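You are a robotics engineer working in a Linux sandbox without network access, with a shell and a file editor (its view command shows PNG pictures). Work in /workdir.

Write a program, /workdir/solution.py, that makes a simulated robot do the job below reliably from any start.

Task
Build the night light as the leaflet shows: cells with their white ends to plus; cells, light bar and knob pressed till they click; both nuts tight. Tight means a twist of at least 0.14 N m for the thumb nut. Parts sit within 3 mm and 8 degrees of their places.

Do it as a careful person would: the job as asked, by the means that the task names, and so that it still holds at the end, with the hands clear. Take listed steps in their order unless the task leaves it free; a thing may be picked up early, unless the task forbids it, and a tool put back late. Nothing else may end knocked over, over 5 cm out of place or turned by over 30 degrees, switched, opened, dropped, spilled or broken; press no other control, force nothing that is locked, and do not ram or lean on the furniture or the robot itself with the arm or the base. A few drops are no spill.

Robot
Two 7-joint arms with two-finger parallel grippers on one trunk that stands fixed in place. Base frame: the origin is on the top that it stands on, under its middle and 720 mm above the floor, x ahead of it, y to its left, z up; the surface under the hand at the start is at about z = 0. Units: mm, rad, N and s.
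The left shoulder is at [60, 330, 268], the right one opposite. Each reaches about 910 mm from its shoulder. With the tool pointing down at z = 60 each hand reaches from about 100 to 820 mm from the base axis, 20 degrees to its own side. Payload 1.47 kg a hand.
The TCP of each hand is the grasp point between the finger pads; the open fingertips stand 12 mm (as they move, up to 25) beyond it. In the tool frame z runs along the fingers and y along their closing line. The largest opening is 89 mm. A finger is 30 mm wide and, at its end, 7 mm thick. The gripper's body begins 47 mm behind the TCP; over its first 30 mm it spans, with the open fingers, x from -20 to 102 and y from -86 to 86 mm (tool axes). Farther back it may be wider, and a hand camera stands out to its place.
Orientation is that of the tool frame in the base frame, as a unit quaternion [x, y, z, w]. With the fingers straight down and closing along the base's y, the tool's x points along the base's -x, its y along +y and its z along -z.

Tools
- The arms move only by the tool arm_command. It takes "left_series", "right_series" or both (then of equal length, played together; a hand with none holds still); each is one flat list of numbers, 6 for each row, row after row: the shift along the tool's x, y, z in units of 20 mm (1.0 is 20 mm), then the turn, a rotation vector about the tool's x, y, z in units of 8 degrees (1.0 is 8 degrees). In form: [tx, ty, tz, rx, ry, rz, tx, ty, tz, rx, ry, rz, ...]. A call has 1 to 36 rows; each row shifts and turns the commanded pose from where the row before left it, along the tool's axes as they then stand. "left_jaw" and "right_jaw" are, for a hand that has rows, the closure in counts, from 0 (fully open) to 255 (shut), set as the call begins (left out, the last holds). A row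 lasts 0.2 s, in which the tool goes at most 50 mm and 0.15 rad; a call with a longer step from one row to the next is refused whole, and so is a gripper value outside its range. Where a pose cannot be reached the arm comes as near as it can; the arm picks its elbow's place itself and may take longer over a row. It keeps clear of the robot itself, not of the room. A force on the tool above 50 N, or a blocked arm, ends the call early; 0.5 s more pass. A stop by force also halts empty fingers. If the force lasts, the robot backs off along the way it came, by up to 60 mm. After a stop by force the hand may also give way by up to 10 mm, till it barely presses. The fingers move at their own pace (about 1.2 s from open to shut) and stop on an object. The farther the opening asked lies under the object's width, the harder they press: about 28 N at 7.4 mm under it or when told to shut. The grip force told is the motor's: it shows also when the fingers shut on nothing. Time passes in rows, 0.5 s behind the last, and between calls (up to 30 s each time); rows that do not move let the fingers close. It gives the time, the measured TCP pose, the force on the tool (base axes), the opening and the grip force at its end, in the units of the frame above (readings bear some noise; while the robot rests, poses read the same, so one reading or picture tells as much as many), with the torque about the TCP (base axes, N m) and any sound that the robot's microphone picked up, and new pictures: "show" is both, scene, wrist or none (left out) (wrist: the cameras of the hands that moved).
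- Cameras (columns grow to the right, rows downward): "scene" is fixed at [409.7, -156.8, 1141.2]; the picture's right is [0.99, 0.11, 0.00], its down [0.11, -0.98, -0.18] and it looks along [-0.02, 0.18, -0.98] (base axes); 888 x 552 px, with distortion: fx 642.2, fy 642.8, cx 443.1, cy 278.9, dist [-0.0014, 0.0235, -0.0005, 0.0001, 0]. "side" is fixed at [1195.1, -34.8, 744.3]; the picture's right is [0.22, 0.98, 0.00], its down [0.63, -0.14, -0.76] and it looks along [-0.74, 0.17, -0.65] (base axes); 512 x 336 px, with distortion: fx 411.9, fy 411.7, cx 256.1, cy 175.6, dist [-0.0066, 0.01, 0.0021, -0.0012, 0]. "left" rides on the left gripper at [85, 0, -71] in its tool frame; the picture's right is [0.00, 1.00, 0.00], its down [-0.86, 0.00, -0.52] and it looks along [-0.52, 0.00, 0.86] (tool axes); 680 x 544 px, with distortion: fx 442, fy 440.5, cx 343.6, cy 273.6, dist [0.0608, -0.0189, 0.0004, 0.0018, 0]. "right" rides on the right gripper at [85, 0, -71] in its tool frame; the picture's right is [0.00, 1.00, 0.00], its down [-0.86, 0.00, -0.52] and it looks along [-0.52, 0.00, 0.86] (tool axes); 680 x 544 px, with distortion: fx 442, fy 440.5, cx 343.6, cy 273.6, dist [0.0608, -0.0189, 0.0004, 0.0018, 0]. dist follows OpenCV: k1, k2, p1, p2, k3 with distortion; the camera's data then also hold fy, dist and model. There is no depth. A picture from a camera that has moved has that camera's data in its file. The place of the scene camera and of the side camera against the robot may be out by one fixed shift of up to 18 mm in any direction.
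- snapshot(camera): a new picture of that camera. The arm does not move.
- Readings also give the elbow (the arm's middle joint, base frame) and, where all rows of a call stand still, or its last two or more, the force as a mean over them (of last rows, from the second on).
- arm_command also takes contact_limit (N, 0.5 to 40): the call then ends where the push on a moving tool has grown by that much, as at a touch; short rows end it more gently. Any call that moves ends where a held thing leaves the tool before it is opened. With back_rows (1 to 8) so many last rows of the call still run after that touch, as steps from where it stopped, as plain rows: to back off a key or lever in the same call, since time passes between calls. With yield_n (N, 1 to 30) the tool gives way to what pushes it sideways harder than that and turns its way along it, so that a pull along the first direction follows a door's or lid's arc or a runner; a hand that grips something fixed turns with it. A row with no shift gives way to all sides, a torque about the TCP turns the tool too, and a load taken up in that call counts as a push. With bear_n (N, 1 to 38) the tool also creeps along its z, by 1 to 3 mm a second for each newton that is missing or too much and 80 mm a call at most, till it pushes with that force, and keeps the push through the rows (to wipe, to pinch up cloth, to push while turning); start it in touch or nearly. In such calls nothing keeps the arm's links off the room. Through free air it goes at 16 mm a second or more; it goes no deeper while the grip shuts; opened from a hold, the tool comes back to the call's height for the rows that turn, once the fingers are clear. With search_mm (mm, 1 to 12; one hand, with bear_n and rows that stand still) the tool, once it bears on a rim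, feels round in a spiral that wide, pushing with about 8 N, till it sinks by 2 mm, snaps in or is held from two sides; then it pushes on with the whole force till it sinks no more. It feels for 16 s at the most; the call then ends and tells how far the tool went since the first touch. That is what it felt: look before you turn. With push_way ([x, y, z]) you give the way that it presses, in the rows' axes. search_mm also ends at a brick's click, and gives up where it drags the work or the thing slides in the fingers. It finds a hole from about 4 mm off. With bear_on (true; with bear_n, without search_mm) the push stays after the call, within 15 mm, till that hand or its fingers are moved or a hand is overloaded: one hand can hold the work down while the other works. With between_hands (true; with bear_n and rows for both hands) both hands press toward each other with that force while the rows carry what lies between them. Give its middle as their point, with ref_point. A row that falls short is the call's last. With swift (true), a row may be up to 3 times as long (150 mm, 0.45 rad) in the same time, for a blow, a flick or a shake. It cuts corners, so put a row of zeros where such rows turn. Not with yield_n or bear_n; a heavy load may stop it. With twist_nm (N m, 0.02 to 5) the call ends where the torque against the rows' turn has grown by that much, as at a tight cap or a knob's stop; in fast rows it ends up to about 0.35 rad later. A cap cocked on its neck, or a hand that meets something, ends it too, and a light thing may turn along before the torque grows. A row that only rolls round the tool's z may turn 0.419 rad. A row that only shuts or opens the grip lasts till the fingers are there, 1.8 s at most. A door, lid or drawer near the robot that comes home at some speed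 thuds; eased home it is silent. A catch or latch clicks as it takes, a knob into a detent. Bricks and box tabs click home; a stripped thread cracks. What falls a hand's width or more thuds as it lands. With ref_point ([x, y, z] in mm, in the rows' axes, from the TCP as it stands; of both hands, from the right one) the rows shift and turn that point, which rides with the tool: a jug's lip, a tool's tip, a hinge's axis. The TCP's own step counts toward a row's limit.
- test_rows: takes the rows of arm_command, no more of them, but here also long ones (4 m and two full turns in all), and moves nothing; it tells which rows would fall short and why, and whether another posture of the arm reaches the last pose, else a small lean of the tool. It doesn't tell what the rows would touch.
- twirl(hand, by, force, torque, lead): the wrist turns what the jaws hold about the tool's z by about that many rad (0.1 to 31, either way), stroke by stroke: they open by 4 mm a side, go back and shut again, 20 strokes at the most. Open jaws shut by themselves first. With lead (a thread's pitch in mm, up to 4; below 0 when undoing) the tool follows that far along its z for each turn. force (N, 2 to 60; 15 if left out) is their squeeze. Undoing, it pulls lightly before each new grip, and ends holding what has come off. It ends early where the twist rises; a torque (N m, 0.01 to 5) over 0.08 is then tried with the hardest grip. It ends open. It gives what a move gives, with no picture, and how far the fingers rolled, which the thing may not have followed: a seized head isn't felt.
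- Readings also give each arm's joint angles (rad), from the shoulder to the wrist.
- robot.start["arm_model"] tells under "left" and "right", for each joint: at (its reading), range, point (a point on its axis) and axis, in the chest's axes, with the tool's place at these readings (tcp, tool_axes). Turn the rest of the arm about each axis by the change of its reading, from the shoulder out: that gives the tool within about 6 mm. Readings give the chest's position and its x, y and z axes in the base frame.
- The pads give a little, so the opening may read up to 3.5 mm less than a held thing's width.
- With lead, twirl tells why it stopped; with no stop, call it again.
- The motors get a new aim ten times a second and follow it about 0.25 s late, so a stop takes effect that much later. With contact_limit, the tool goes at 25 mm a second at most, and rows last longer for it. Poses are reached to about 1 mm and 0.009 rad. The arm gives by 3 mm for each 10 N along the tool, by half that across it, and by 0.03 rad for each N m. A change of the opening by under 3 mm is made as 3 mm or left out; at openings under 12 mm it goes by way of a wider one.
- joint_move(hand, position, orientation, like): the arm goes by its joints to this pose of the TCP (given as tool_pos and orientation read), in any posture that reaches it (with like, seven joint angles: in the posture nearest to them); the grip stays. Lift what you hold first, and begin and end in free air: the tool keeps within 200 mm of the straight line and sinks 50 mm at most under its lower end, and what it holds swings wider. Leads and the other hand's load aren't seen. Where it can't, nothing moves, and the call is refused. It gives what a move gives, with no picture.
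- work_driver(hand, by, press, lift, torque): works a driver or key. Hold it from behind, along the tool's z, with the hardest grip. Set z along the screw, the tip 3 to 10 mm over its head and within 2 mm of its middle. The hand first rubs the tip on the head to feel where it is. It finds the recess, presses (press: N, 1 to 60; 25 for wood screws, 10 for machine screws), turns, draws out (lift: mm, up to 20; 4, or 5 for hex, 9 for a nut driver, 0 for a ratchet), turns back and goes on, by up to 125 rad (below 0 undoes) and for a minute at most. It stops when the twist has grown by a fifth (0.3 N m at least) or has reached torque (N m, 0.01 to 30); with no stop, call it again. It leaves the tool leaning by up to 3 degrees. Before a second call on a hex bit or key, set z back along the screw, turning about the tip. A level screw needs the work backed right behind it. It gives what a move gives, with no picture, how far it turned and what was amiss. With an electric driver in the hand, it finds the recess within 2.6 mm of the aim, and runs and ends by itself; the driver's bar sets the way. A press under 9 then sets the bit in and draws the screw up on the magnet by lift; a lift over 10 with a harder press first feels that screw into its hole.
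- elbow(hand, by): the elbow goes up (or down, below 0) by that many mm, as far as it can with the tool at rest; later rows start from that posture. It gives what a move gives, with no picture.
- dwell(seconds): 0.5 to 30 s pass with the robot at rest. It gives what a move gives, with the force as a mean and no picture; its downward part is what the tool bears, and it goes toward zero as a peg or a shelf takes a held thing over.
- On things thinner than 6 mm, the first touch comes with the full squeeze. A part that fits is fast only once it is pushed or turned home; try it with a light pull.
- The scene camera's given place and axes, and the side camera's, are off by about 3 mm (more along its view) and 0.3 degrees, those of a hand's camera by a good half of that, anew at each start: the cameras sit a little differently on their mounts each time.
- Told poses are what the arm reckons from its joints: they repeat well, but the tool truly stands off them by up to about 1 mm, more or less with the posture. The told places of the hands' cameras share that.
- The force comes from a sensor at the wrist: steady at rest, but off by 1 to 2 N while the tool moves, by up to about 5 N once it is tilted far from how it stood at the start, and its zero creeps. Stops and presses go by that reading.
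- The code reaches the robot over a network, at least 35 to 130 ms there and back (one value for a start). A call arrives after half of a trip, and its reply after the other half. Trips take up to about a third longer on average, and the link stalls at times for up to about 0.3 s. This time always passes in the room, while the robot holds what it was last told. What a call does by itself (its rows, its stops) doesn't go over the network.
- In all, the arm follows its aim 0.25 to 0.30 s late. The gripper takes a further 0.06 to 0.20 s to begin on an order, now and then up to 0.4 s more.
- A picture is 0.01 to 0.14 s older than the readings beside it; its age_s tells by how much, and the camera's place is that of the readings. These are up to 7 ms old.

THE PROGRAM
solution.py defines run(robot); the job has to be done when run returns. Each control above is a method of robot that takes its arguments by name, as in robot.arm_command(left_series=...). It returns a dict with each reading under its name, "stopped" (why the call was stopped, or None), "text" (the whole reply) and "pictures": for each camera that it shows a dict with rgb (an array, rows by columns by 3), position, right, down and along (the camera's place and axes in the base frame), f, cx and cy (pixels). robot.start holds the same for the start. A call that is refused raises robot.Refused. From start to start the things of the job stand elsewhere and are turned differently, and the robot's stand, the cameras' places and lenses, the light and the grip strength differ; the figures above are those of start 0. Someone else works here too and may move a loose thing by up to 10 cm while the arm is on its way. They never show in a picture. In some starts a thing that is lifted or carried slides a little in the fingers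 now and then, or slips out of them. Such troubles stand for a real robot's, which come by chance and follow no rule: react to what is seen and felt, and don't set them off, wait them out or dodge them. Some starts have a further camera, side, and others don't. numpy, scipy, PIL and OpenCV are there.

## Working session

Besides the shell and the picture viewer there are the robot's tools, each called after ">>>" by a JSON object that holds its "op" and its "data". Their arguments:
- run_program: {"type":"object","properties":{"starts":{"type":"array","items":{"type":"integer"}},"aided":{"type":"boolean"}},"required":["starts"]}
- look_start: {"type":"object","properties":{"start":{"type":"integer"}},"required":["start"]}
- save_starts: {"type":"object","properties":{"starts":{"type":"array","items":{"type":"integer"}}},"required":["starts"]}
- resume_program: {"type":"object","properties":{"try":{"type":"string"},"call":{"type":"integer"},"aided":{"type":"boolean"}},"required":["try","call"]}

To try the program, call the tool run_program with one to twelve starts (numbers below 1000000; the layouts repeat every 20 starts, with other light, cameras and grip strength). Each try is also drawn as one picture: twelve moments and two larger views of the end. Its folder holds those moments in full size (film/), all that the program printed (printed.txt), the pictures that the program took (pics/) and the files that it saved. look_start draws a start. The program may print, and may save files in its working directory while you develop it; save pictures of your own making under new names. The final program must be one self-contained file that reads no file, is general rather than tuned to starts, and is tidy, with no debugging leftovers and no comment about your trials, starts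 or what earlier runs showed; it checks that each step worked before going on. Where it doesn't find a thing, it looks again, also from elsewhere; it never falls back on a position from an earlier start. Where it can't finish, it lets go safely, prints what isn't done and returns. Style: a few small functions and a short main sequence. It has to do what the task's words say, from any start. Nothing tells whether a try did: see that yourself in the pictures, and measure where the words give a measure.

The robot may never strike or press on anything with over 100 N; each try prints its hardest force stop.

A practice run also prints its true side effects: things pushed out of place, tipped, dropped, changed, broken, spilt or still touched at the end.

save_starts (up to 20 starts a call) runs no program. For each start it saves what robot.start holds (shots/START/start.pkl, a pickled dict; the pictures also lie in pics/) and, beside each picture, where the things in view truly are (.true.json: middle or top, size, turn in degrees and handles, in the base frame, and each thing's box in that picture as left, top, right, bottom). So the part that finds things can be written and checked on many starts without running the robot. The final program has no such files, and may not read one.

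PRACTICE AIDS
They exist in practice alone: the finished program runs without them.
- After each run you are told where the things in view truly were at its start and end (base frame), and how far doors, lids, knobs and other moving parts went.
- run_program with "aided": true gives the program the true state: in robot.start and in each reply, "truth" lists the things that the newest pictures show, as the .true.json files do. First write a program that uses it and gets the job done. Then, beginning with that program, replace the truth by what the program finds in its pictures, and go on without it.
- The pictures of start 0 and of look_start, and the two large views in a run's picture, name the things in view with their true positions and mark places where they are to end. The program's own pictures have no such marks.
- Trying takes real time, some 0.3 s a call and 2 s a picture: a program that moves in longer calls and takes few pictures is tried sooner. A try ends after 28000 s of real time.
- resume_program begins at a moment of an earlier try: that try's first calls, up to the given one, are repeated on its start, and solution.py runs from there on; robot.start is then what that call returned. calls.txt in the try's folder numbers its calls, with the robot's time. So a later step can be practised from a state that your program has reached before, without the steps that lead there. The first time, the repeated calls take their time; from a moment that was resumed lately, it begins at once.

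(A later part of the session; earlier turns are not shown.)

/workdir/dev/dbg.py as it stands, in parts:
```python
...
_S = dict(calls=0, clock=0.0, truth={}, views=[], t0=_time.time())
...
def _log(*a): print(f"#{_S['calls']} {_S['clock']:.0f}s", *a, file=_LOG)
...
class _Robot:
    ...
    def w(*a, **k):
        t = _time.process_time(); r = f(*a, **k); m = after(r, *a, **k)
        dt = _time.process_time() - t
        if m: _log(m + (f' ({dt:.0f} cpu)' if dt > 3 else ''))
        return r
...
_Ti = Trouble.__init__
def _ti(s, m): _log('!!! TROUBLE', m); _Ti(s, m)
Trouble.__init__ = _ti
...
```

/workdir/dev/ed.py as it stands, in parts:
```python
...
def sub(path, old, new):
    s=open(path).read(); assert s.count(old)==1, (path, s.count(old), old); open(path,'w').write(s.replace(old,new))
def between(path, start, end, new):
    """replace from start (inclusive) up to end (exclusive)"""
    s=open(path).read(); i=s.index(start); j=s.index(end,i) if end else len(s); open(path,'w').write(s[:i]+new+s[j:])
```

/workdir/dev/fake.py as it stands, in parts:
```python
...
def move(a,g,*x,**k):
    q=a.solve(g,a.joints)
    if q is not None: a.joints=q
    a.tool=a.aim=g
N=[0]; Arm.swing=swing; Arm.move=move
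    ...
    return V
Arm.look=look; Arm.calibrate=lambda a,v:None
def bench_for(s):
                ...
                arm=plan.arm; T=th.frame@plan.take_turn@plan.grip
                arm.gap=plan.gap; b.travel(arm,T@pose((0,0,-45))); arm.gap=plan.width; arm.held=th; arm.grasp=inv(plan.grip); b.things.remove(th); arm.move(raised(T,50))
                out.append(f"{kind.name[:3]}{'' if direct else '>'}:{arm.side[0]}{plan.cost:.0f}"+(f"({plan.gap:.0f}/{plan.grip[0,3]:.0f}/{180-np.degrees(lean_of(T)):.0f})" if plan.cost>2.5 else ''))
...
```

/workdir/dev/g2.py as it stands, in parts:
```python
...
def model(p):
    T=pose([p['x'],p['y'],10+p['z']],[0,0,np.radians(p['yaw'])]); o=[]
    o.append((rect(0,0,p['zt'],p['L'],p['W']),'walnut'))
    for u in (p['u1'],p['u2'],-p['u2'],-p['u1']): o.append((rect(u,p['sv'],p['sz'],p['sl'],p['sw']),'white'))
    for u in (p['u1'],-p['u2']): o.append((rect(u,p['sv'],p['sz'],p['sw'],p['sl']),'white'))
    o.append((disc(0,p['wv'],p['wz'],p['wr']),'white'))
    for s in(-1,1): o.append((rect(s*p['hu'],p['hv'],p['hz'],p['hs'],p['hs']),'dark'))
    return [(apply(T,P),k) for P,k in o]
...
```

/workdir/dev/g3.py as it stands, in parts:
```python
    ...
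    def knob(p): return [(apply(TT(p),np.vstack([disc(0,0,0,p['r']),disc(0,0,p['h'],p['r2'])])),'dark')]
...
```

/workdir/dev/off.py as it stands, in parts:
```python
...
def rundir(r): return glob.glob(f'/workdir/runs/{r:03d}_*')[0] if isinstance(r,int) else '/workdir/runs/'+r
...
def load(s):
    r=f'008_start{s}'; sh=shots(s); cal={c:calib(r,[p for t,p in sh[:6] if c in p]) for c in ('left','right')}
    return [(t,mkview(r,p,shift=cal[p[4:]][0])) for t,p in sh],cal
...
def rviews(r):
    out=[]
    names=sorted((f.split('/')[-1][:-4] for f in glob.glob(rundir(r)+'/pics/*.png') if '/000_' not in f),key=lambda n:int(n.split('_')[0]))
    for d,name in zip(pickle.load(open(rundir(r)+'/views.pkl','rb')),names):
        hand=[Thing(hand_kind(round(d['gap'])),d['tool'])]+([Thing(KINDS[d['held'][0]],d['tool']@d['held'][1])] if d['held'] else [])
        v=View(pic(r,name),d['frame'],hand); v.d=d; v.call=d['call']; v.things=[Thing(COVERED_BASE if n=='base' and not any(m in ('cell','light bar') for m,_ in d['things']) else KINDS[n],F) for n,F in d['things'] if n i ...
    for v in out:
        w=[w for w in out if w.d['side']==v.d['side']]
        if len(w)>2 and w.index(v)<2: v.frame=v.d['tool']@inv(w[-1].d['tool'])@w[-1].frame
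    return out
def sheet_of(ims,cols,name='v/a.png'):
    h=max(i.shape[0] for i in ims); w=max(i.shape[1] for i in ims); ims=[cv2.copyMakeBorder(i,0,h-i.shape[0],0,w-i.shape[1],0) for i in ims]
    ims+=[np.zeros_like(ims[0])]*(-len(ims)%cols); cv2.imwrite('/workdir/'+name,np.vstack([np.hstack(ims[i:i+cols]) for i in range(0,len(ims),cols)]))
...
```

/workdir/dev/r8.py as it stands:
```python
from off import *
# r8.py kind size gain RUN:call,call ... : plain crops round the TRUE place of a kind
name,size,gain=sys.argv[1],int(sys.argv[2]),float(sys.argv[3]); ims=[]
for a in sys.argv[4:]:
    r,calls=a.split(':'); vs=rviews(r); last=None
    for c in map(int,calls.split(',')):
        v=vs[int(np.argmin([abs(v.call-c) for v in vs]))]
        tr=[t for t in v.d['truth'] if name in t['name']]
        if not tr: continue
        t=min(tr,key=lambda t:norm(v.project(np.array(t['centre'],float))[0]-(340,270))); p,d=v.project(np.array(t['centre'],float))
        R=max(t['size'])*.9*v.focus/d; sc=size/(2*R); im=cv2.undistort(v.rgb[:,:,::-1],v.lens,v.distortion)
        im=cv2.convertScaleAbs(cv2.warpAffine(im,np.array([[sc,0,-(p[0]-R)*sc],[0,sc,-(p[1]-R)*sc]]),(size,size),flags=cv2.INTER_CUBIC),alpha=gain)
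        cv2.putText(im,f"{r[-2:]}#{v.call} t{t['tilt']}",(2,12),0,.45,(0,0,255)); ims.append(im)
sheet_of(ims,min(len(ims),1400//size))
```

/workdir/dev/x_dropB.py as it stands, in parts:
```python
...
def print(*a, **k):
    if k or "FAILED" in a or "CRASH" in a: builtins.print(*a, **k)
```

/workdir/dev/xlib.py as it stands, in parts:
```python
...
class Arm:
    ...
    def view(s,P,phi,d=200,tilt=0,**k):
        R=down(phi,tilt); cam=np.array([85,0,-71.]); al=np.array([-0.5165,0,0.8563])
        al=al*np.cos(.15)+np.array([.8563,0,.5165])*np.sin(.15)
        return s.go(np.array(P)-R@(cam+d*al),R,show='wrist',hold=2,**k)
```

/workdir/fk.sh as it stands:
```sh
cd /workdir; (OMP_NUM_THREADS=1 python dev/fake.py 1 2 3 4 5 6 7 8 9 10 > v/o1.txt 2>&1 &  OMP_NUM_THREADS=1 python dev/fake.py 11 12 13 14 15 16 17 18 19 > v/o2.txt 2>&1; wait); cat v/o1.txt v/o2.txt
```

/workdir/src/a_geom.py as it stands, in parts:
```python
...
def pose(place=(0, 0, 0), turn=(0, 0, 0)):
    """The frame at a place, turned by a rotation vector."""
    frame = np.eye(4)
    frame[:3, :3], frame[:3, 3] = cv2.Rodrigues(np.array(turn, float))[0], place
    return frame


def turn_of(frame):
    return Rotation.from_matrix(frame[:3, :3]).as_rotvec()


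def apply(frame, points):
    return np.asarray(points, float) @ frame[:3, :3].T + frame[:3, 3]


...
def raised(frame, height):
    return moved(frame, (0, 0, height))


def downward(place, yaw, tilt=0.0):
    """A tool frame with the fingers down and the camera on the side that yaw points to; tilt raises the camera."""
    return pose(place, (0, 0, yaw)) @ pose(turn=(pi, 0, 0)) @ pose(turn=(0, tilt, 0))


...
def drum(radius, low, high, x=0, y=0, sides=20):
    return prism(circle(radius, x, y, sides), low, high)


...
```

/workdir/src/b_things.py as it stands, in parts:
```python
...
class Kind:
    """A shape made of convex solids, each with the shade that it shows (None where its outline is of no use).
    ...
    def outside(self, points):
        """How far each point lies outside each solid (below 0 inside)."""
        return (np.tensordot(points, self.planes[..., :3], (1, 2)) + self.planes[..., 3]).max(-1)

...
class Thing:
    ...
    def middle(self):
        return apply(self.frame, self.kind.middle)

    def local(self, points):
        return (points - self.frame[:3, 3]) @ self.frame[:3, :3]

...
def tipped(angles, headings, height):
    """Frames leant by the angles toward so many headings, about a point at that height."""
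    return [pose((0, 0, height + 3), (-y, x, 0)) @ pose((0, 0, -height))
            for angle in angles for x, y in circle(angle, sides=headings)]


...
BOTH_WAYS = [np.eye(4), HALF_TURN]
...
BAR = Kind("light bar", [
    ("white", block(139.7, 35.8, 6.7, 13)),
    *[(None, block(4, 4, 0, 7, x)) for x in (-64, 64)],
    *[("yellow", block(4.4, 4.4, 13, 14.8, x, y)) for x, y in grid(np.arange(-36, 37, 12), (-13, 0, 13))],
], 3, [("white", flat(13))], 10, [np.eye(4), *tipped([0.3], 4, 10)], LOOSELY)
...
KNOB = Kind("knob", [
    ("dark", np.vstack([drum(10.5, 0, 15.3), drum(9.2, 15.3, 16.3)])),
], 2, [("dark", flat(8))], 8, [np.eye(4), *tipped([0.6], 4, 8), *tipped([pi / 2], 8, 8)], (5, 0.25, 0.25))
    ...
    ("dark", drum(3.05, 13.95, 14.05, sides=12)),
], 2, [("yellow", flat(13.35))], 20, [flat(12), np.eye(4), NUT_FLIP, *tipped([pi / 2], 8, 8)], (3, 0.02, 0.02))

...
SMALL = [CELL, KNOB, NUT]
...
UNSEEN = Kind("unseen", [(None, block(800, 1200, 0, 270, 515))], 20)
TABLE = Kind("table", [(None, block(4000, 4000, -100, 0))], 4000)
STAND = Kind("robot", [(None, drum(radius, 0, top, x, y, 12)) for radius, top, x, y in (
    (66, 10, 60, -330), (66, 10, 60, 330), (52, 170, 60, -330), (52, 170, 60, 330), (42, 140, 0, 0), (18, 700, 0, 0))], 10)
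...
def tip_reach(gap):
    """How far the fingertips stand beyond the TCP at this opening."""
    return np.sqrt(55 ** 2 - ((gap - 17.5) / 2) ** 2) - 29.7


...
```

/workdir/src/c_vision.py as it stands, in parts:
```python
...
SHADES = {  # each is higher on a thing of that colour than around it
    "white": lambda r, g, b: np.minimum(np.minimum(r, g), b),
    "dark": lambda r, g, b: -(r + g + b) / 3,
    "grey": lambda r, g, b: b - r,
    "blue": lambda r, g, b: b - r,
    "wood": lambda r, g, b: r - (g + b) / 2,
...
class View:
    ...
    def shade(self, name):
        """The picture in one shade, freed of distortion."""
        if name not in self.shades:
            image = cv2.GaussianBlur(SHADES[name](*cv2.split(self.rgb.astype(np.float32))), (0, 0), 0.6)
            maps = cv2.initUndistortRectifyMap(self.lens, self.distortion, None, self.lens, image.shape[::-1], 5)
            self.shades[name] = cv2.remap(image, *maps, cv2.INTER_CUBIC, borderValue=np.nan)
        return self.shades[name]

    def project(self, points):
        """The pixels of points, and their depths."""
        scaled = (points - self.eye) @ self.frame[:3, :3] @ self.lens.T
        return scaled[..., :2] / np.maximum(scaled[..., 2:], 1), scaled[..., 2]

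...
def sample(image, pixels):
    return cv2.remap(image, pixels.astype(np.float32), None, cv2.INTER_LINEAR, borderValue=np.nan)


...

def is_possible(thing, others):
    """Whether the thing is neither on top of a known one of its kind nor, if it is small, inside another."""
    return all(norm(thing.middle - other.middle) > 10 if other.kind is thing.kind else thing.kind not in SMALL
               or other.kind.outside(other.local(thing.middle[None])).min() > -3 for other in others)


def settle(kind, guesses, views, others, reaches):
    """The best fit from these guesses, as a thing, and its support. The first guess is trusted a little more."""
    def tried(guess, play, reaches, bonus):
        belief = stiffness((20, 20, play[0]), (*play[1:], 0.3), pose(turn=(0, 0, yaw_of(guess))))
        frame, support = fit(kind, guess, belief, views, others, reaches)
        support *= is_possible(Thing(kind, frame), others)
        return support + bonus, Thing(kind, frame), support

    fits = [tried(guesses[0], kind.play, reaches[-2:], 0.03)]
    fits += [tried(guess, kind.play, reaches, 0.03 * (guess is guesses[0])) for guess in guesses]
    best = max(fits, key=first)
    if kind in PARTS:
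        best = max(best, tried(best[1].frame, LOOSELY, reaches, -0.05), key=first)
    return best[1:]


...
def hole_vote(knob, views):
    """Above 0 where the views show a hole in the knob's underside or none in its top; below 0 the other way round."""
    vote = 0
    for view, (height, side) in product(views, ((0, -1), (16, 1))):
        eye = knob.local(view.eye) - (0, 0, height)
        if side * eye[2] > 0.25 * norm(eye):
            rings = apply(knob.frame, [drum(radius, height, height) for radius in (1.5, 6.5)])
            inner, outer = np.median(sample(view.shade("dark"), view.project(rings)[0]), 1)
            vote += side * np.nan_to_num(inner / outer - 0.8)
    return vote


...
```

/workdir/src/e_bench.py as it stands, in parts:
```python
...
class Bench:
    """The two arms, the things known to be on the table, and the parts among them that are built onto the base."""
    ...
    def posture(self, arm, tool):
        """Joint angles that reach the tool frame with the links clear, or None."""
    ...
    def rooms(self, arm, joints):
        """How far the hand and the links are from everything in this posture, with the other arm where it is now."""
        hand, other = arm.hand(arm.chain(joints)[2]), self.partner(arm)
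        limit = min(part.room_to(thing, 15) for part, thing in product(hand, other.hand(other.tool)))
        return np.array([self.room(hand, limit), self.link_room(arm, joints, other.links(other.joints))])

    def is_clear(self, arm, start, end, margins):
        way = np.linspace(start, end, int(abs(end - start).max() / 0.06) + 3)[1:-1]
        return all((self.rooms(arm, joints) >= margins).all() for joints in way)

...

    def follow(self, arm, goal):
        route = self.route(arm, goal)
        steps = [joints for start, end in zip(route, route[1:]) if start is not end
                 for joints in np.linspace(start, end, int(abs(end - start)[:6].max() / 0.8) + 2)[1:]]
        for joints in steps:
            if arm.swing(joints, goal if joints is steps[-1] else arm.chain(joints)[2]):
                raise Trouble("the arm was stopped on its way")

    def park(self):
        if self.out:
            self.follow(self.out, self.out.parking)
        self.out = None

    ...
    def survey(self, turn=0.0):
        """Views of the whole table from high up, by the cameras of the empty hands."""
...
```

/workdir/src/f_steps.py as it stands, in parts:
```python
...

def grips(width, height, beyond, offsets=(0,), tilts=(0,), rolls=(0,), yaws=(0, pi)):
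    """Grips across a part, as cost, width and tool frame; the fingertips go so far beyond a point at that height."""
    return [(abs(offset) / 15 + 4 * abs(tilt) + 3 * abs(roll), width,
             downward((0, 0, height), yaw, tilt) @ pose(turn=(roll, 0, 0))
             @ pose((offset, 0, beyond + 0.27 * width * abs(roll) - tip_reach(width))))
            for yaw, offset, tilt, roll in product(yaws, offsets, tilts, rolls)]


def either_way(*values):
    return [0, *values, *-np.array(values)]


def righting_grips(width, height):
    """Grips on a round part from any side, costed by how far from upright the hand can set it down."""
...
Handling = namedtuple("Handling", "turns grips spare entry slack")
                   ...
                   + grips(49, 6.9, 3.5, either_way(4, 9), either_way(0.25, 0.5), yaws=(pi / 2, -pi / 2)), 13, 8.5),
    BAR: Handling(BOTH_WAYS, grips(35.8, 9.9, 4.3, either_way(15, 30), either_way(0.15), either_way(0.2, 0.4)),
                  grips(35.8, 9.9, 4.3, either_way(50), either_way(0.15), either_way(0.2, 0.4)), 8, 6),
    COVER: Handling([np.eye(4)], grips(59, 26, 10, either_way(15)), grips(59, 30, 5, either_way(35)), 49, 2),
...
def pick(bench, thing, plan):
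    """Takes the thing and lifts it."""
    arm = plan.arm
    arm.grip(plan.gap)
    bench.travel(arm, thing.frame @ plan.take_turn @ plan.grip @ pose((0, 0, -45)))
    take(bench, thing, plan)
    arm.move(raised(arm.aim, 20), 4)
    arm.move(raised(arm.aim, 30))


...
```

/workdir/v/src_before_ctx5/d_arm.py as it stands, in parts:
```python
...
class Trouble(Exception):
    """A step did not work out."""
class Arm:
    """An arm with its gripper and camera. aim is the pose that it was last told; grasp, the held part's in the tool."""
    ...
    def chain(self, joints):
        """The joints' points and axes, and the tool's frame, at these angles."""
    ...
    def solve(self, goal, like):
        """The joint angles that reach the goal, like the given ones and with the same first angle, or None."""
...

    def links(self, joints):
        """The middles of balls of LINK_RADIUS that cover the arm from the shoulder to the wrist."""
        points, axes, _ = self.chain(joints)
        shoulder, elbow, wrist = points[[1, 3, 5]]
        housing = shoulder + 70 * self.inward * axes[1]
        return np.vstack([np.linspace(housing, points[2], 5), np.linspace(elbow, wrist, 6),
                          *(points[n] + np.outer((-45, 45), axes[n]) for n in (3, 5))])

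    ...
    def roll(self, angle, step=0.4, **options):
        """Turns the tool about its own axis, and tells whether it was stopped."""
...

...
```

```bash
cd /workdir/dev; python r8.py knob 230 1.8 020_start148:489,491,493,495 020_start145:506,508,510,512 ; cat > n3.py <<'EOF'
from off import *
for r,c in (('020_start148',495),('020_start145',512)):
    vs=rviews(r); i=int(np.argmin([abs(v.call-c) for v in vs])); t=[t for t in vs[i+1].things if t.kind is KNOB][0]
    for v in vs[i-3:i+1]:
        e=t.local(v.eye); print(r,v.call,round(hole_vote(t,[v]),2),np.round(e[2]/norm(e),2))
EOF
python n3.py
```

```text
020_start148 489 0 0.11
020_start148 491 0.65 0.62
020_start148 493 0.14 0.37
020_start148 495 0 -0.15
020_start145 506 0.31 -0.28
020_start145 508 0.07 0.45
020_start145 510 0.16 0.52
020_start145 512 0 0.13
```

View /workdir/v/a.png

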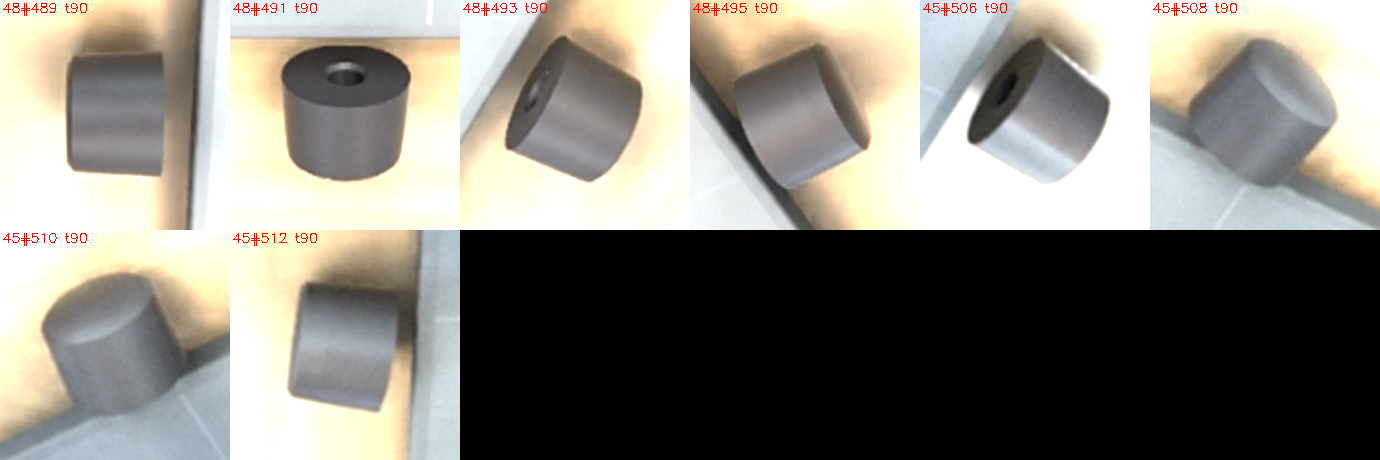

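```bash
cd /workdir/dev; cat > n4.py <<'EOF'
from off import *
SHADES['dark']=lambda r,g,b:-np.maximum(np.maximum(r,g),b)
def rough(knob,view,height):
    rings=apply(knob.frame,[drum(r,height,height) for r in (1,2,3,5,6)])
    s=sample(view.shade("dark"),view.project(rings)[0])
    flat_=(s[3:].mean(0)+np.roll(s[3:].mean(0),20))/2
    return abs(s[:3]/flat_-1).mean(), abs(np.diff(s[:4],axis=0)/np.median(s)).mean()
ims=[]
for r in sorted(glob.glob('/workdir/runs/0[12][0579]_*')):
    r=r.split('/')[-1]
    if not os.path.exists(rundir(r)+'/views.pkl'): continue
    vs=rviews(r)
    for i in range(4,len(vs)-2):
        v=vs[i]; ts=[t for t in v.d['truth'] or [] if 'knob' in t['name']]
        if not ts or v.d['held'] or v.d['gap']<85: continue
        c=np.array(ts[0]['centre'],float)
        if norm(v.project(c)[0]-(340,270))>50: continue
        ks=[t for w in vs[i+1:i+3] for t in w.things if t.kind is KNOB and norm(t.middle-c)<3]
        if not ks: continue
        k=ks[-1]; e=k.local(v.eye)
        for h,side in ((0,-1),(16,1)):
            d=e-(0,0,h)
            if side*d[2]>0.25*norm(d):
                a,b=rough(k,v,h); ims.append((a,b,v,apply(k.frame,(0,0,h))))
ims.sort(key=first); print(len(ims)); out=[]
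ims=ims[:-70:4]+ims[-70:]
for a,b,v,c in ims:
    p,d=v.project(c); R=14*v.focus/d; size=100; sc=size/(2*R); im=cv2.undistort(v.rgb[:,:,::-1],v.lens,v.distortion)
    im=cv2.convertScaleAbs(cv2.warpAffine(im,np.array([[sc,0,-(p[0]-R)*sc],[0,sc,-(p[1]-R)*sc]]),(size,size)),alpha=1.7); cv2.putText(im,f"{a*100:.0f} {b*100:.0f}",(2,12),0,.45,(0,0,255)); out.append(im)
sheet_of(out,14)
EOF
python n4.py
```

```text
252
```

View /workdir/v/a.png

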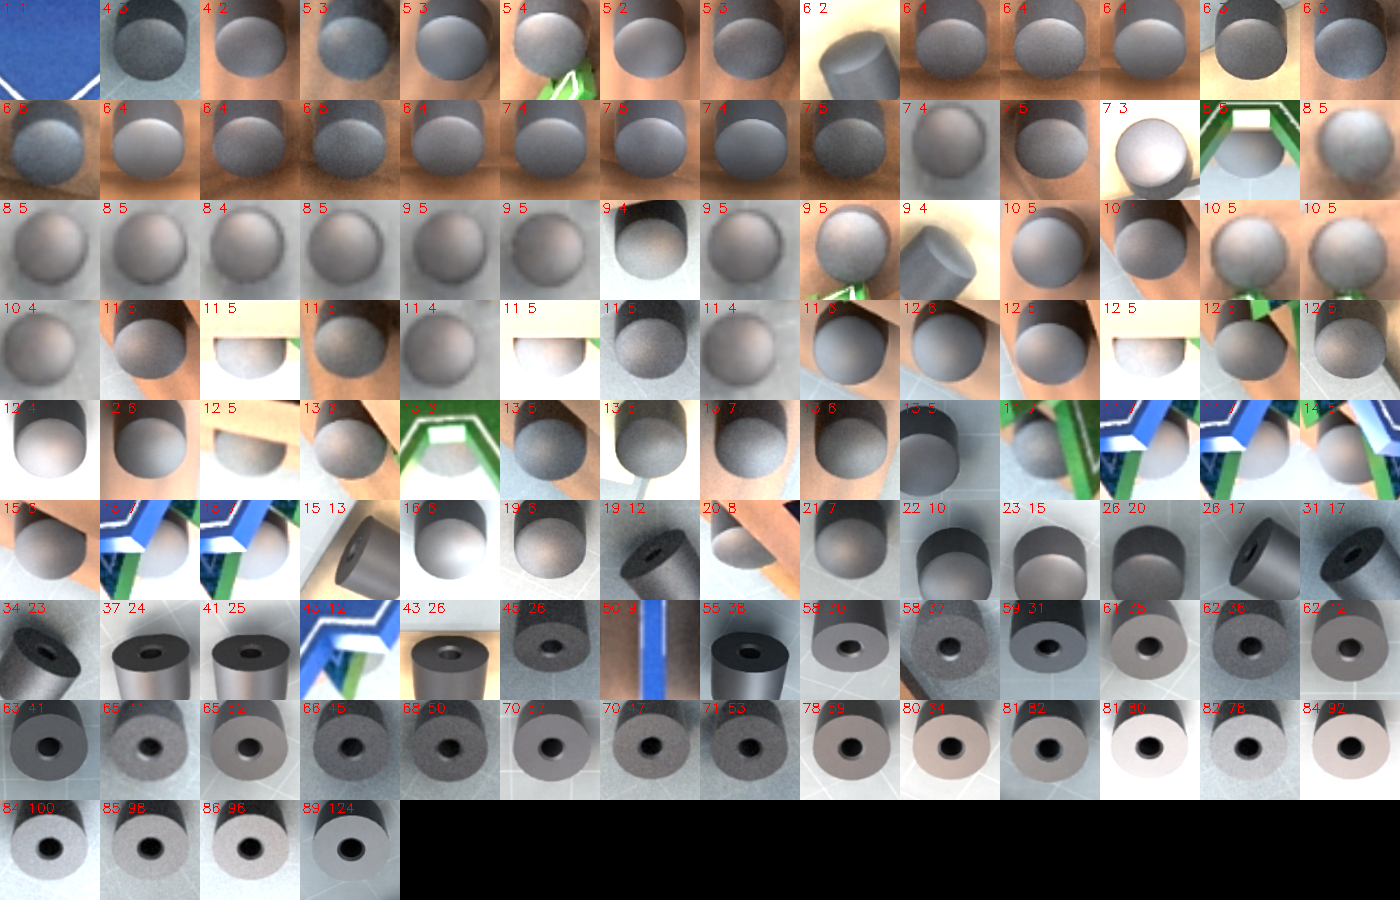

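```bash
cd /workdir; PYTHONPATH=dev python - <<'EOF'
from ed import *
sub(C,'"dark": lambda r, g, b: -(r + g + b) / 3,','"dark": lambda r, g, b: -np.maximum(np.maximum(r, g), b),')
between(C,'            rings = apply(knob.frame','    return vote','''            rings = apply(knob.frame, [drum(radius, height, height) for radius in (1, 2, 3, 5)])
            shades = sample(view.shade("dark"), view.project(rings)[0])
            vote += side * np.nan_to_num(0.1 - min(abs(np.diff(shades, axis=0) / np.median(shades)).mean(), 0.2))
''')
between(C,'def is_possible','def settle','''def is_possible(thing, others):
    """Whether the thing is neither on top of a known one of its kind nor, if it is small, half inside another."""
    def depth_in(other):
        return -other.kind.outside(other.local(thing.middle[None]))[0, other.kind.shades != "None"].min(initial=99)

    return all(norm(thing.middle - other.middle) > 10 if other.kind is thing.kind else
               thing.kind not in SMALL or depth_in(other) < -3 for other in others)


''')
sub(B,'TABLE = Kind("table", [(None,','TABLE = Kind("table", [("plain",')
sub(B,'STAND = Kind("robot", [(None,','STAND = Kind("robot", [("plain",')
sub(B,'NUT_FLIP, *tipped([pi / 2], 8, 8)]','NUT_FLIP, *tipped([0.9, pi / 2], 8, 7.5)]')
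EOF
cat dev/ed.py; grep -n "return vote" -B8 src/c_vision.py
```

```text
B,C,D,E,F=[f'/workdir/src/{x}.py' for x in ('b_things','c_vision','d_arm','e_bench','f_steps')]
A='/workdir/src/a_geom.py'; G='/workdir/dev/dbg.py'
def sub(path, old, new):
    s=open(path).read(); assert s.count(old)==1, (path, s.count(old), old); open(path,'w').write(s.replace(old,new))
def between(path, start, end, new):
    """replace from start (inclusive) up to end (exclusive)"""
    s=open(path).read(); i=s.index(start); j=s.index(end,i) if end else len(s); open(path,'w').write(s[:i]+new+s[j:])
258-    """Above 0 where the views show a hole in the knob's underside or none in its top; below 0 the other way round."""
259-    vote = 0
260-    for view, (height, side) in product(views, ((0, -1), (16, 1))):
261-        eye = knob.local(view.eye) - (0, 0, height)
262-        if side * eye[2] > 0.25 * norm(eye):
263-            rings = apply(knob.frame, [drum(radius, height, height) for radius in (1, 2, 3, 5)])
264-            shades = sample(view.shade("dark"), view.project(rings)[0])
265-            vote += side * np.nan_to_num(0.1 - min(abs(np.diff(shades, axis=0) / np.median(shades)).mean(), 0.2))
266:    return vote
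```

>>> {"op": "save_starts", "data": {"starts": [154]}}

```text
shots/154: start.pkl, pics/000_scene.true.json, pics/000_right.true.json, pics/000_left.true.json, pics/000_side.true.json
```

```bash
cd /workdir/dev; cat > n5.py <<'EOF'
from fake import *
class R2:
    def __init__(s,n): s.start=pickle.load(open(f'/workdir/shots/{n}/start.pkl','rb'))
b=Bench(R2(154))
for a in b.arms:
    print(a.side,a.tool[:3,3],a.joints); a.move(raised(a.tool,380-a.tool[2,3])); print('  ',a.joints.round(2),a.parked_joints.round(2))
b.park(); a=b.arms[0]
goal=downward((230,-130,430),0,0.54); q=b.posture(a,goal); print(q.round(2))
for x in np.linspace(a.joints,q,12): print(a.chain(x)[2][:3,3].round(), b.rooms(a,x).round(1))
for n in range(40):
    s=R2(n).start; print(n,[np.round(s[k+'_tool_pos']).astype(int).tolist() for k in ('right','left')],np.round(s['right_joint angles'],1),np.round(s['left_joint angles'],1)) if n%4==0 else 0
EOF
python n5.py
```

```text
right [ 549.5 -330.   215.9] [-1.3    0.419  1.457  1.965 -0.454  1.168 -2.805]
   [-1.3   0.42  1.46  1.96 -0.45  1.17 -2.8 ] [ 0.59 -0.98 -0.51  2.05 -0.45  1.97  0.7 ]
left [384.6  72.6 354.8] [ 0.59  -0.215  0.07   1.904  0.016  1.452 -2.485]
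   [ 0.59 -0.2   0.07  1.82  0.01  1.52 -2.48] [ 0.59 -0.98 -0.51  2.05 -0.45  1.97  0.7 ]
[ 1.37 -0.89  0.    2.28 -0.53  1.62  1.31]
[ 549. -330.  216.] [-66.7 -42.3]
[ 528. -284.  200.] [-90.3 -46.6]
[ 506. -247.  202.] [-96.1 -45.8]
[ 483. -215.  217.] [-82.4 -37.9]
[ 458. -185.  244.] [-49.8 -22.1]
[ 429. -158.  279.] [-15.1  -5.2]
[ 395. -135.  316.] [ 9.7 11.4]
[ 357. -120.  353.] [15.  27.1]
[ 318. -113.  385.] [15.  41.8]
[ 282. -115.  410.] [15. 45.]
[ 252. -122.  425.] [15.  44.8]
[ 230. -130.  430.] [15.  45.1]
0 [[380, -264, 326], [390, 556, 316]] [ 1.1 -0.7 -0.6  2.2 -0.4  1.5 -2.5] [-0.7 -0.3  0.1  2.1  0.   1.3  2.5]
4 [[550, -330, 251], [436, 155, 251]] [ 1.8 -0.7 -1.5  1.9 -0.7  1.4 -2.6] [ 1.  -0.2 -0.5  2.2 -0.1  1.2 -2.6]
8 [[380, -93, 290], [410, 214, 299]] [ 0.8 -0.3 -0.2  2.1 -0.   1.3 -2.5] [ 1.4 -0.6 -0.8  2.2 -0.4  1.4 -2.4]
12 [[433, -163, 278], [447, 292, 264]] [ 1.4 -0.4 -0.9  2.1 -0.3  1.3 -2.4] [ 1.3 -0.6 -1.   2.2 -0.5  1.3 -2.6]
16 [[550, -330, 311], [367, 587, 311]] [ 1.8 -0.6 -1.4  1.7 -0.6  1.5 -2.7] [-0.1 -0.3 -0.5  2.1 -0.2  1.3  2.6]
20 [[384, -258, 306], [387, 64, 296]] [ 1.1 -0.7 -0.6  2.3 -0.4  1.4 -2.5] [ 0.6 -0.2  0.1  2.1  0.   1.3 -2.5]
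24 [[549, -330, 292], [430, 170, 292]] [ 1.8 -0.6 -1.4  1.8 -0.6  1.5 -2.7] [ 1.7 -0.6 -1.   2.1 -0.5  1.4 -2.3]
28 [[446, -121, 281], [451, 222, 284]] [ 0.7 -0.1 -0.2  2.  -0.   1.2 -2.6] [ 1.3 -0.4 -0.9  2.1 -0.3  1.3 -2.6]
32 [[384, -80, 294], [452, 301, 274]] [ 0.8 -0.2 -0.1  2.1 -0.   1.3 -2.5] [ 0.9 -0.4 -0.7  2.2 -0.3  1.3 -2.8]
36 [[550, -330, 281], [445, 128, 280]] [ 1.8 -0.6 -1.5  1.8 -0.6  1.4 -2.7] [ 0.9 -0.2 -0.4  2.  -0.1  1.2 -2.6]
```

```bash
cd /workdir; PYTHONPATH=dev python - <<'EOF'
from ed import *
between(F,'def grips(','def either_way','''def grips(width, height, beyond, offsets=(0,), tilts=(0,), rolls=(0,), yaws=(0, pi)):
    """Grips across a part, as cost, width and tool frame; the fingertips go so far beyond a point at that height."""
    def grip(yaw, offset, tilt, roll):
        aside = np.clip(offset, -12, 12)
        point = apply(pose(turn=(0, 0, yaw)), (offset - aside, 0, height))
        depth = beyond + 0.27 * width * abs(roll) - tip_reach(width)
        tool = downward(point, yaw, tilt) @ pose(turn=(roll, 0, 0)) @ pose((aside, 0, depth))
        return abs(offset) / 15 + 4 * abs(tilt) + 3 * abs(roll), width, tool

    return [grip(*choice) for choice in product(yaws, offsets, tilts, rolls)]


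''')
sub(F,'''    BAR: Handling(BOTH_WAYS, grips(35.8, 9.9, 4.3, either_way(15, 30), either_way(0.15), either_way(0.2, 0.4)),
                  grips(35.8, 9.9, 4.3, either_way(50), either_way(0.15), either_way(0.2, 0.4)), 8, 6),''',
'''    BAR: Handling(BOTH_WAYS, *(grips(35.8, 9.9, 4.3, offsets, either_way(0.15), either_way(0.2, 0.4), [0])
                               for offsets in (either_way(15, 30), either_way(45, 58, 70)[1:])), 8, 6),''')
sub(F,'''    arm.move(raised(arm.aim, 20), 4)
    arm.move(raised(arm.aim, 30))
''','''    arm.move(arm.aim @ pose((0, 0, -20)), 4)
    arm.move(arm.aim @ pose((0, 0, -30)))
''')
between(E,'    def is_clear','    def follow','''    def is_clear(self, arm, route, margins):
        legs = sorted(zip(route, route[1:]), key=lambda leg: -norm(leg[1] - leg[0]))
        return all((self.rooms(arm, joints) >= margins).all() for start, end in legs
                   for joints in np.linspace(start, end, int(abs(end - start).max() / 0.06) + 3)[1:-1])

    def route(self, arm, goal):
        """Postures that lead to the goal clear of everything: up, across and down, or else by some posture aside."""
        start, end = arm.joints, arm.parked_joints if goal is arm.parking else self.posture(arm, goal)
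        if end is None:
            raise Trouble("a pose is out of reach")
        floor = 100 if norm((goal - arm.tool)[:2, 3]) > 80 else 0
        ups, downs = arm.lifted(arm.tool, start, floor), arm.lifted(goal, end, floor)
        pairs = sorted(product(range(len(ups)), range(len(downs))), key=sum)
        routes = [[start, ups[up], downs[down], end] for up, down in pairs]
        detours = [[start, up, arm.nudged((up + down) / 2, self.dice), down, end] for _, up, down, _ in routes * 8]
        rooms = np.minimum(self.rooms(arm, start), self.rooms(arm, end))
        for wanted, route in [*product((15, 6), routes), *product([10], detours)]:
            if self.is_clear(arm, route, np.minimum(rooms, wanted) - 2):
                return route
        raise Trouble("no clear way was found")

''')
sub(D,'''    def links(self, joints):''','''    def lifted(self, tool, joints, floor):
        """Postures like the given one that have the tool higher and higher up, and above the floor, or drawn back."""
        lifts = np.unique(np.maximum((0, 40, 90, 160, 240, 330), floor - tool[2, 3]))
        postures = [self.solve(raised(tool, lift), joints) if lift else joints for lift in lifts]
        return [posture for posture in (*postures, self.solve(tool @ pose((0, 0, -90)), joints)) if posture is not None]

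    def nudged(self, joints, dice):
        return np.clip(joints + dice.normal(0, 0.35, 7), *(self.model["range"] + (0.2, -0.2)).T)

    def links(self, joints):''')
sub(G,"def _ti(s, m): _log('!!! TROUBLE', m); _Ti(s, m)","def _ti(s, m): _log('!!! TROUBLE', m, _S.get('shut') if 'caught' in m else ''); _Ti(s, m)\n_wrap(Arm, 'grip', lambda r, a, g: _S.update(shut=a.gap) if g == 0 else None)")
EOF
cd dev; cat > n5.py <<'EOF'
from fake import *
class R2:
    def __init__(s,n): s.start=pickle.load(open(f'/workdir/shots/{n}/start.pkl','rb'))
def move(a,g,*x,**k):
    q=a.joints.copy()
    for _ in range(60):
        P,X,T=a.chain(q); e=np.r_[(g-T)[:3,3]/1000,turn_of(g@inv(T))]; J=np.hstack([np.cross(X,T[:3,3]-P)/1000,X]).T; q+=0.2*np.linalg.pinv(J)@e
    a.joints=q; a.tool=a.aim=g
Arm.move=move
for n in [154]+list(range(40)):
    b=Bench(R2(n)); t=time.time(); N[0]=0
    for a in b.arms: a.move(raised(a.tool,380-a.tool[2,3]))
    try: b.survey(); print(n,N[0],f'{time.time()-t:.1f}',end=' | ')
    except Trouble as e: print(n,e)
EOF
python n5.py
```

```text
154 no clear way was found
0 8 0.6 | 1 7 0.6 | 2 9 0.5 | 3 8 0.6 | 4 8 0.5 | 5 8 0.5 | 6 7 0.5 | 7 7 0.5 | 8 7 0.5 | 9 7 0.5 | 10 9 0.5 | 11 8 0.5 | 12 8 0.5 | 13 9 0.5 | 14 8 0.5 | 15 9 0.6 | 16 8 0.5 | 17 8 0.5 | 18 9 0.5 | 19 7 0.5 | 20 7 0.5 | 21 7 0.5 | 22 9 0.5 | 23 9 0.5 | 24 9 0.5 | 25 8 0.5 | 26 8 0.5 | 27 8 0.5 | 28 7 0.5 | 29 8 0.5 | 30 8 0.5 | 31 7 0.7 | 32 7 0.5 | 33 8 0.5 | 34 9 0.5 | 35 9 0.5 | 36 9 0.5 | 37 8 0.6 | 38 8 0.5 | 39 7 0.5 | 
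```

```bash
cd /workdir/dev; cat >> n5.py <<'EOF'
b=Bench(R2(154))
for a in b.arms: a.move(raised(a.tool,380-a.tool[2,3]))
b.park(); a=b.arms[0]; print(a.joints.round(2))
goal=downward((230,-130,430),0,0.54); q=b.posture(a,goal); print(q.round(2))
for x in np.linspace(a.joints,q,12): print(a.chain(x)[2][:3,3].round(), b.rooms(a,x).round(1))
for u in a.lifted(a.tool,a.joints,100): print(u.round(2), a.chain(u)[2][:3,3].round(), b.rooms(a,u))
print(a.model['range'])
EOF
sed -i 's/for n in \[154\]+list(range(40))/for n in []/' n5.py; python n5.py
```

```text
[-1.27  0.34  1.54  1.53 -0.34  1.6  -2.89]
[ 1.37 -0.89  0.    2.28 -0.53  1.62  1.31]
[ 549. -330.  380.] [ 15.  -42.9]
[ 533. -268.  354.] [ 15.  -48.5]
[ 508. -217.  342.] [ 15. -44.]
[ 477. -178.  343.] [ 15.  -36.5]
[ 442. -148.  353.] [ 15.  -20.6]
[ 405. -126.  371.] [15.  -3.9]
[ 366. -112.  393.] [15.  12.4]
[ 329. -107.  413.] [15.  27.9]
[ 295. -110.  430.] [15.  41.2]
[ 267. -117.  439.] [15. 45.]
[ 246. -125.  440.] [15.  44.8]
[ 230. -130.  430.] [15.  45.1]
[-1.27  0.34  1.54  1.53 -0.34  1.6  -2.89] [ 549. -330.  380.] [ 15.         -42.92558028]
[[-3.05433  3.05433]
 [-2.02458  2.05949]
 [-3.05433  3.05433]
 [-0.05236  3.15905]
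 [-3.05433  3.05433]
 [-1.65806  3.10669]
 [-3.05433  3.05433]]
```

```bash
cd /workdir; PYTHONPATH=dev python - <<'EOF'
from ed import *
sub(E,"np.minimum(rooms, wanted) - 2):","np.minimum(np.minimum(rooms, 1.3 * rooms), wanted) - 2):")
EOF
cd dev; sed -i 's/for n in \[\]/for n in [154]/' n5.py; python n5.py | head -1; cd ..; sed -i 's/arm.move(raised(T,50))/arm.move(T@pose((0,0,-50)))/' dev/fake.py; time bash fk.sh
```

```text
154 10 0.6 | [-1.27  0.34  1.54  1.53 -0.34  1.6  -2.89]
Traceback (most recent call last):
  File "/workdir/dev/fake.py", line 36, in <module>
    anchor=b.base; th=max(b.loose(kind),key=lambda t:t.middle[2]); b.look_at(th,b.look_at(th,[]))
                                                                                ~~~~~~~~~^^^^^^^
  File "all", line 939, in look_at
  File "all", line 873, in look_from
  File "all", line 722, in grip
  File "all", line 692, in send
  File "all", line 692, in <genexpr>
AttributeError: 'Rb' object has no attribute 'arm_command'
Traceback (most recent call last):
  File "/workdir/dev/fake.py", line 36, in <module>
    anchor=b.base; th=max(b.loose(kind),key=lambda t:t.middle[2]); b.look_at(th,b.look_at(th,[]))
                                                                                ~~~~~~~~~^^^^^^^
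  File "all", line 939, in look_at
  File "all", line 873, in look_from
  File "all", line 722, in grip
  File "all", line 692, in send
  File "all", line 692, in <genexpr>
AttributeError: 'Rb' object has no attribute 'arm_command'
real	0m5.333s
user	0m8.755s
sys	0m0.230s
```

```bash
cd /workdir; sed -i 's/^Arm.look=look;/Arm.grip=lambda a,g:setattr(a,"gap",g); Arm.look=look;/' dev/fake.py; (bash fk.sh > v/fk.txt 2>&1 &) ; for f in $(grep -l "slipped" runs/*/log.txt); do echo "= $f"; grep -E "picked|slipped|go [rl]|refit|search|held" $f | awk '/picked/{p=$0; n=0; g=""} /go [rl]/{n++; g=g" "$5" "$6" "$7} /held/{g=g" H"} /slipped/{print "  ",substr(p,1,75); print "  ",$1,$2,"moves:",g; s=1; split($0,a,"the "); split(a[2],b," slipped"); nm=b[1]; next} s&&index($0,"refit "nm){print "     ",substr($0,1,150); s=0}'; done
```

```text
= runs/012_start61/log.txt
   #131 245s picked light bar last look 0.76 [550.8 -50.8 21.8] yaw 161.8 lean
   #175 316s moves:  [453 96 101] H [498 95 84] H [498 125 162] [468 95 162] [498 95 114] [527 95 162] [498 65 162] [413 42 172] [457 87 172] [413 87 91] H
      #183 329s   refit cover n2 0.70 [413.1 86.3 29.0] yaw 79.7 lean 1.1 | true [414.0, 86.0, 29.0] yaw -100.0 tilt 0 d [-0.9 0.3 0.0]
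= runs/014_start56/log.txt
   #468 800s picked knob last look 0.76 [275.9 -121.4 17.1] yaw 115.8 lean 0.6
   #470 804s moves:  H
      #474 810s   refit knob n2 0.08 [386.2 -75.2 16.3] yaw -119.6 lean 1.5 | d [3.2 38.8 -4.7] yaw 159 tilt 93
   #542 929s picked knob last look 0.82 [332.9 40.2 17.1] yaw 114.4 lean 0.4 i
   #647 1071s moves:  [459 -34 96] H [489 1 78] H [488 1 78] H [488 1 78] H [488 1 78] H [488 2 77] H [487 2 77] H [487 2 77] H [340 37 74] [510 28 190] [437 70 190] [334 39 87] [334 40 87] [335 37 84] H
      #657 1091s   refit knob n2 0.86 [332.6 39.8 17.1] yaw -63.8 lean 0.4 | d [-0.4 -0.2 -0.9] yaw 112 tilt 0
= runs/015_start59/log.txt
   #35 75s picked cell last look 0.88 [356.1 -121.4 16.4] yaw 80.3 lean 0.5 in
   #36 75s moves:  H
      #46 88s   refit cell n2 0.89 [355.6 -121.9 16.2] yaw 80.2 lean 6.1 | d [-0.4 1.1 -0.8] yaw 80 tilt 164
   #205 324s picked cover last look 0.87 [381.6 74.6 28.1] yaw 67.1 lean 0.7 i
   #231 370s moves:  [455 100 135] H [500 100 119] H [462 122 182] [478 61 182] [440 -80 97] [439 -80 97] [439 -80 96] H
      #242 395s   refit thumb nut n2 0.60 [440.0 -79.7 27.3] yaw 35.0 lean 0.3 | d [-0.0 -0.7 -1.7] yaw 92 tilt 0
= runs/015_start61/log.txt
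   #88 160s picked cell last look 0.81 [476.8 -242.3 7.1] yaw 126.1 lean 0.3 i
   #89 161s moves:  H
      #101 183s   refit cell n2 0.84 [476.7 -242.2 7.4] yaw 126.0 lean 0.9 | d [-0.3 -0.2 0.4] yaw 126 tilt 18
   #573 1071s picked sun panel last look 0.94 [409.3 304.9 67.7] yaw 90.0 lean
   #574 1072s moves:  H
      #582 1084s   refit sun panel n2 0.06 [438.6 101.1 68.1] yaw 91.5 lean 0.4 | d [33.6 -34.9 56.1] yaw 90 tilt 90
= runs/015_start75/log.txt
   
   #32 73s moves:  [260 470 420] [230 -130 430] [520 -150 380] [260 -470 420] [230 130 430] [520 150 380] [488 -14 189] [439 -62 189] [201 -222 92] [206 -216 92] [191 -223 80] H
      #44 93s   refit cell n2 0.06 [209.5 -215.8 10.8] yaw -148.5 lean 23.3 | d [10.5 26.2 3.8] yaw -156 tilt 115
   #600 1113s picked knob last look 0.76 [208.7 38.1 12.5] yaw -45.9 lean 34.8
   #619 1143s moves:  [338 51 78] [339 52 89] [338 52 89] [341 50 85] H
      #629 1157s   refit knob n2 0.71 [331.3 54.3 17.0] yaw 23.1 lean 76.9 | d [1.3 0.3 -1.0] yaw -119 tilt 0
= runs/019_start125/log.txt
   #112 195s picked light bar last look 0.92 [535.3 -162.0 19.4] yaw -169.0 le
   #114 197s moves:  H
      #124 218s   refit light bar n2 0.88 [534.7 -162.6 19.7] yaw 9.8 lean 16.1 | d [0.7 -0.6 -0.3] yaw -170 tilt 16
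= runs/020_start143/log.txt
   #162 288s picked light bar last look 0.89 [311.1 -248.4 19.4] yaw 42.7 lean
   #166 294s moves:  H
      #171 302s   refit light bar n2 0.85 [388.1 -135.6 16.3] yaw 121.8 lean 22.3 | d [-0.9 0.4 -0.7] yaw -58 tilt 22
= runs/020_start145/log.txt
   #83 162s picked cell last look 0.86 [527.7 -337.8 7.3] yaw -25.2 lean 0.5 i
   #87 168s moves:  H
      #97 186s   refit cell n2 0.09 [521.4 -187.7 11.9] yaw -163.0 lean 24.0 | d [-10.6 73.3 -5.1] yaw -45 tilt 48
   #229 413s picked thumb nut last look 0.57 [440.9 -244.7 28.2] yaw -97.0 lea
   #231 416s moves:  H
      #243 441s   refit thumb nut n2 0.55 [441.0 -244.7 28.7] yaw 8.4 lean 0.2 | d [1.0 0.3 -0.3] yaw 89 tilt 0
= runs/020_start150/log.txt
   #80 154s picked cell last look 0.80 [323.5 188.3 6.8] yaw 69.6 lean 0.5 in 
   #86 161s moves:  [379 87 73] H
      #96 178s   refit cell n2 0.87 [381.9 94.6 17.0] yaw 59.8 lean 3.6 | d [0.9 0.6 -0.0] yaw 60 tilt 70
   #347 669s picked thumb nut last look 0.57 [244.2 -95.4 28.1] yaw -114.1 lea
   #350 674s moves:  H
      #360 688s   refit thumb nut n2 0.02 [360.4 22.2 28.2] yaw 47.7 lean 0.6 | d [-56.6 -26.8 8.2] yaw -46 tilt 52
= runs/020_start151/log.txt
   #573 1140s picked mountain panel last look 0.90 [495.5 305.3 52.2] yaw 90.0
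   #578 1147s moves:  [455 103 184] H
      #587 1164s   refit mountain panel n2 0.41 [461.7 108.3 49.3] yaw 89.2 lean 6.1 | d [-5.3 -0.7 -1.7] yaw 89 tilt 15
= runs/020_start159/log.txt
   #127 220s picked light bar last look 0.89 [584.1 -151.3 20.9] yaw -25.2 lea
   #131 228s moves:  H
      #136 240s   refit light bar n2 0.16 [453.8 103.8 21.8] yaw 88.9 lean 25.7 | d [8.8 -3.2 3.8] yaw 68 tilt 5
```

>>> {"op": "look_start", "data": {"start": 160}}

```text
clock: 0.0
left_tool_pos: [383.9, 72.8, 340.6]
left_orientation: [0.001, 1.0, 0.0, 0.0]
left_ft_force: [0.0, 0.0, 0.0]
left_moment: [0.0, 0.0, 0.0]
left_finger_gap: 88.7
left_grasp_force: 0.1
left_joint angles: [0.641, -0.22, 0.026, 1.95, 0.005, 1.412, -2.478]
left_elbow: [49.0, 336.9, 565.1]
right_tool_pos: [467.3, -341.7, 259.7]
right_orientation: [0.0, 1.0, 0.001, -0.001]
right_ft_force: [0.0, 0.0, 0.0]
right_moment: [0.0, 0.0, 0.0]
right_finger_gap: 88.7
right_grasp_force: 0.0
right_joint angles: [1.408, -0.731, -1.127, 2.14, -0.656, 1.41, -2.615]
right_elbow: [77.9, -514.1, 501.1]
chest position: [-0.1, -0.1, 268.0]
chest axes: [[1.0, -0.0002, 0.0], [0.0002, 1.0, 0.0], [0.0, 0.0, 1.0]]
pictures: runs/022_start160/pics/000_scene.png, runs/022_start160/pics/000_right.png, runs/022_start160/pics/000_left.png, runs/022_start160/pics/000_side.png
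```

```bash
cd /workdir; grep -h "refit light bar" runs/01[79]_*/log.txt | awk '{print $NF}' | sort -n | uniq -c | tr '\n' ';'; cd dev; python r8.py cover 350 1.1 019_start129:453,455 019_start139:208,210 ; cat ../v/fk.txt
```

```text
     24 0;     18 1;      1 3;      2 8;      2 11;      5 12;      1 13;      1 16;     25 22;      1 26;      7 27;      4 28;     28 180;
```

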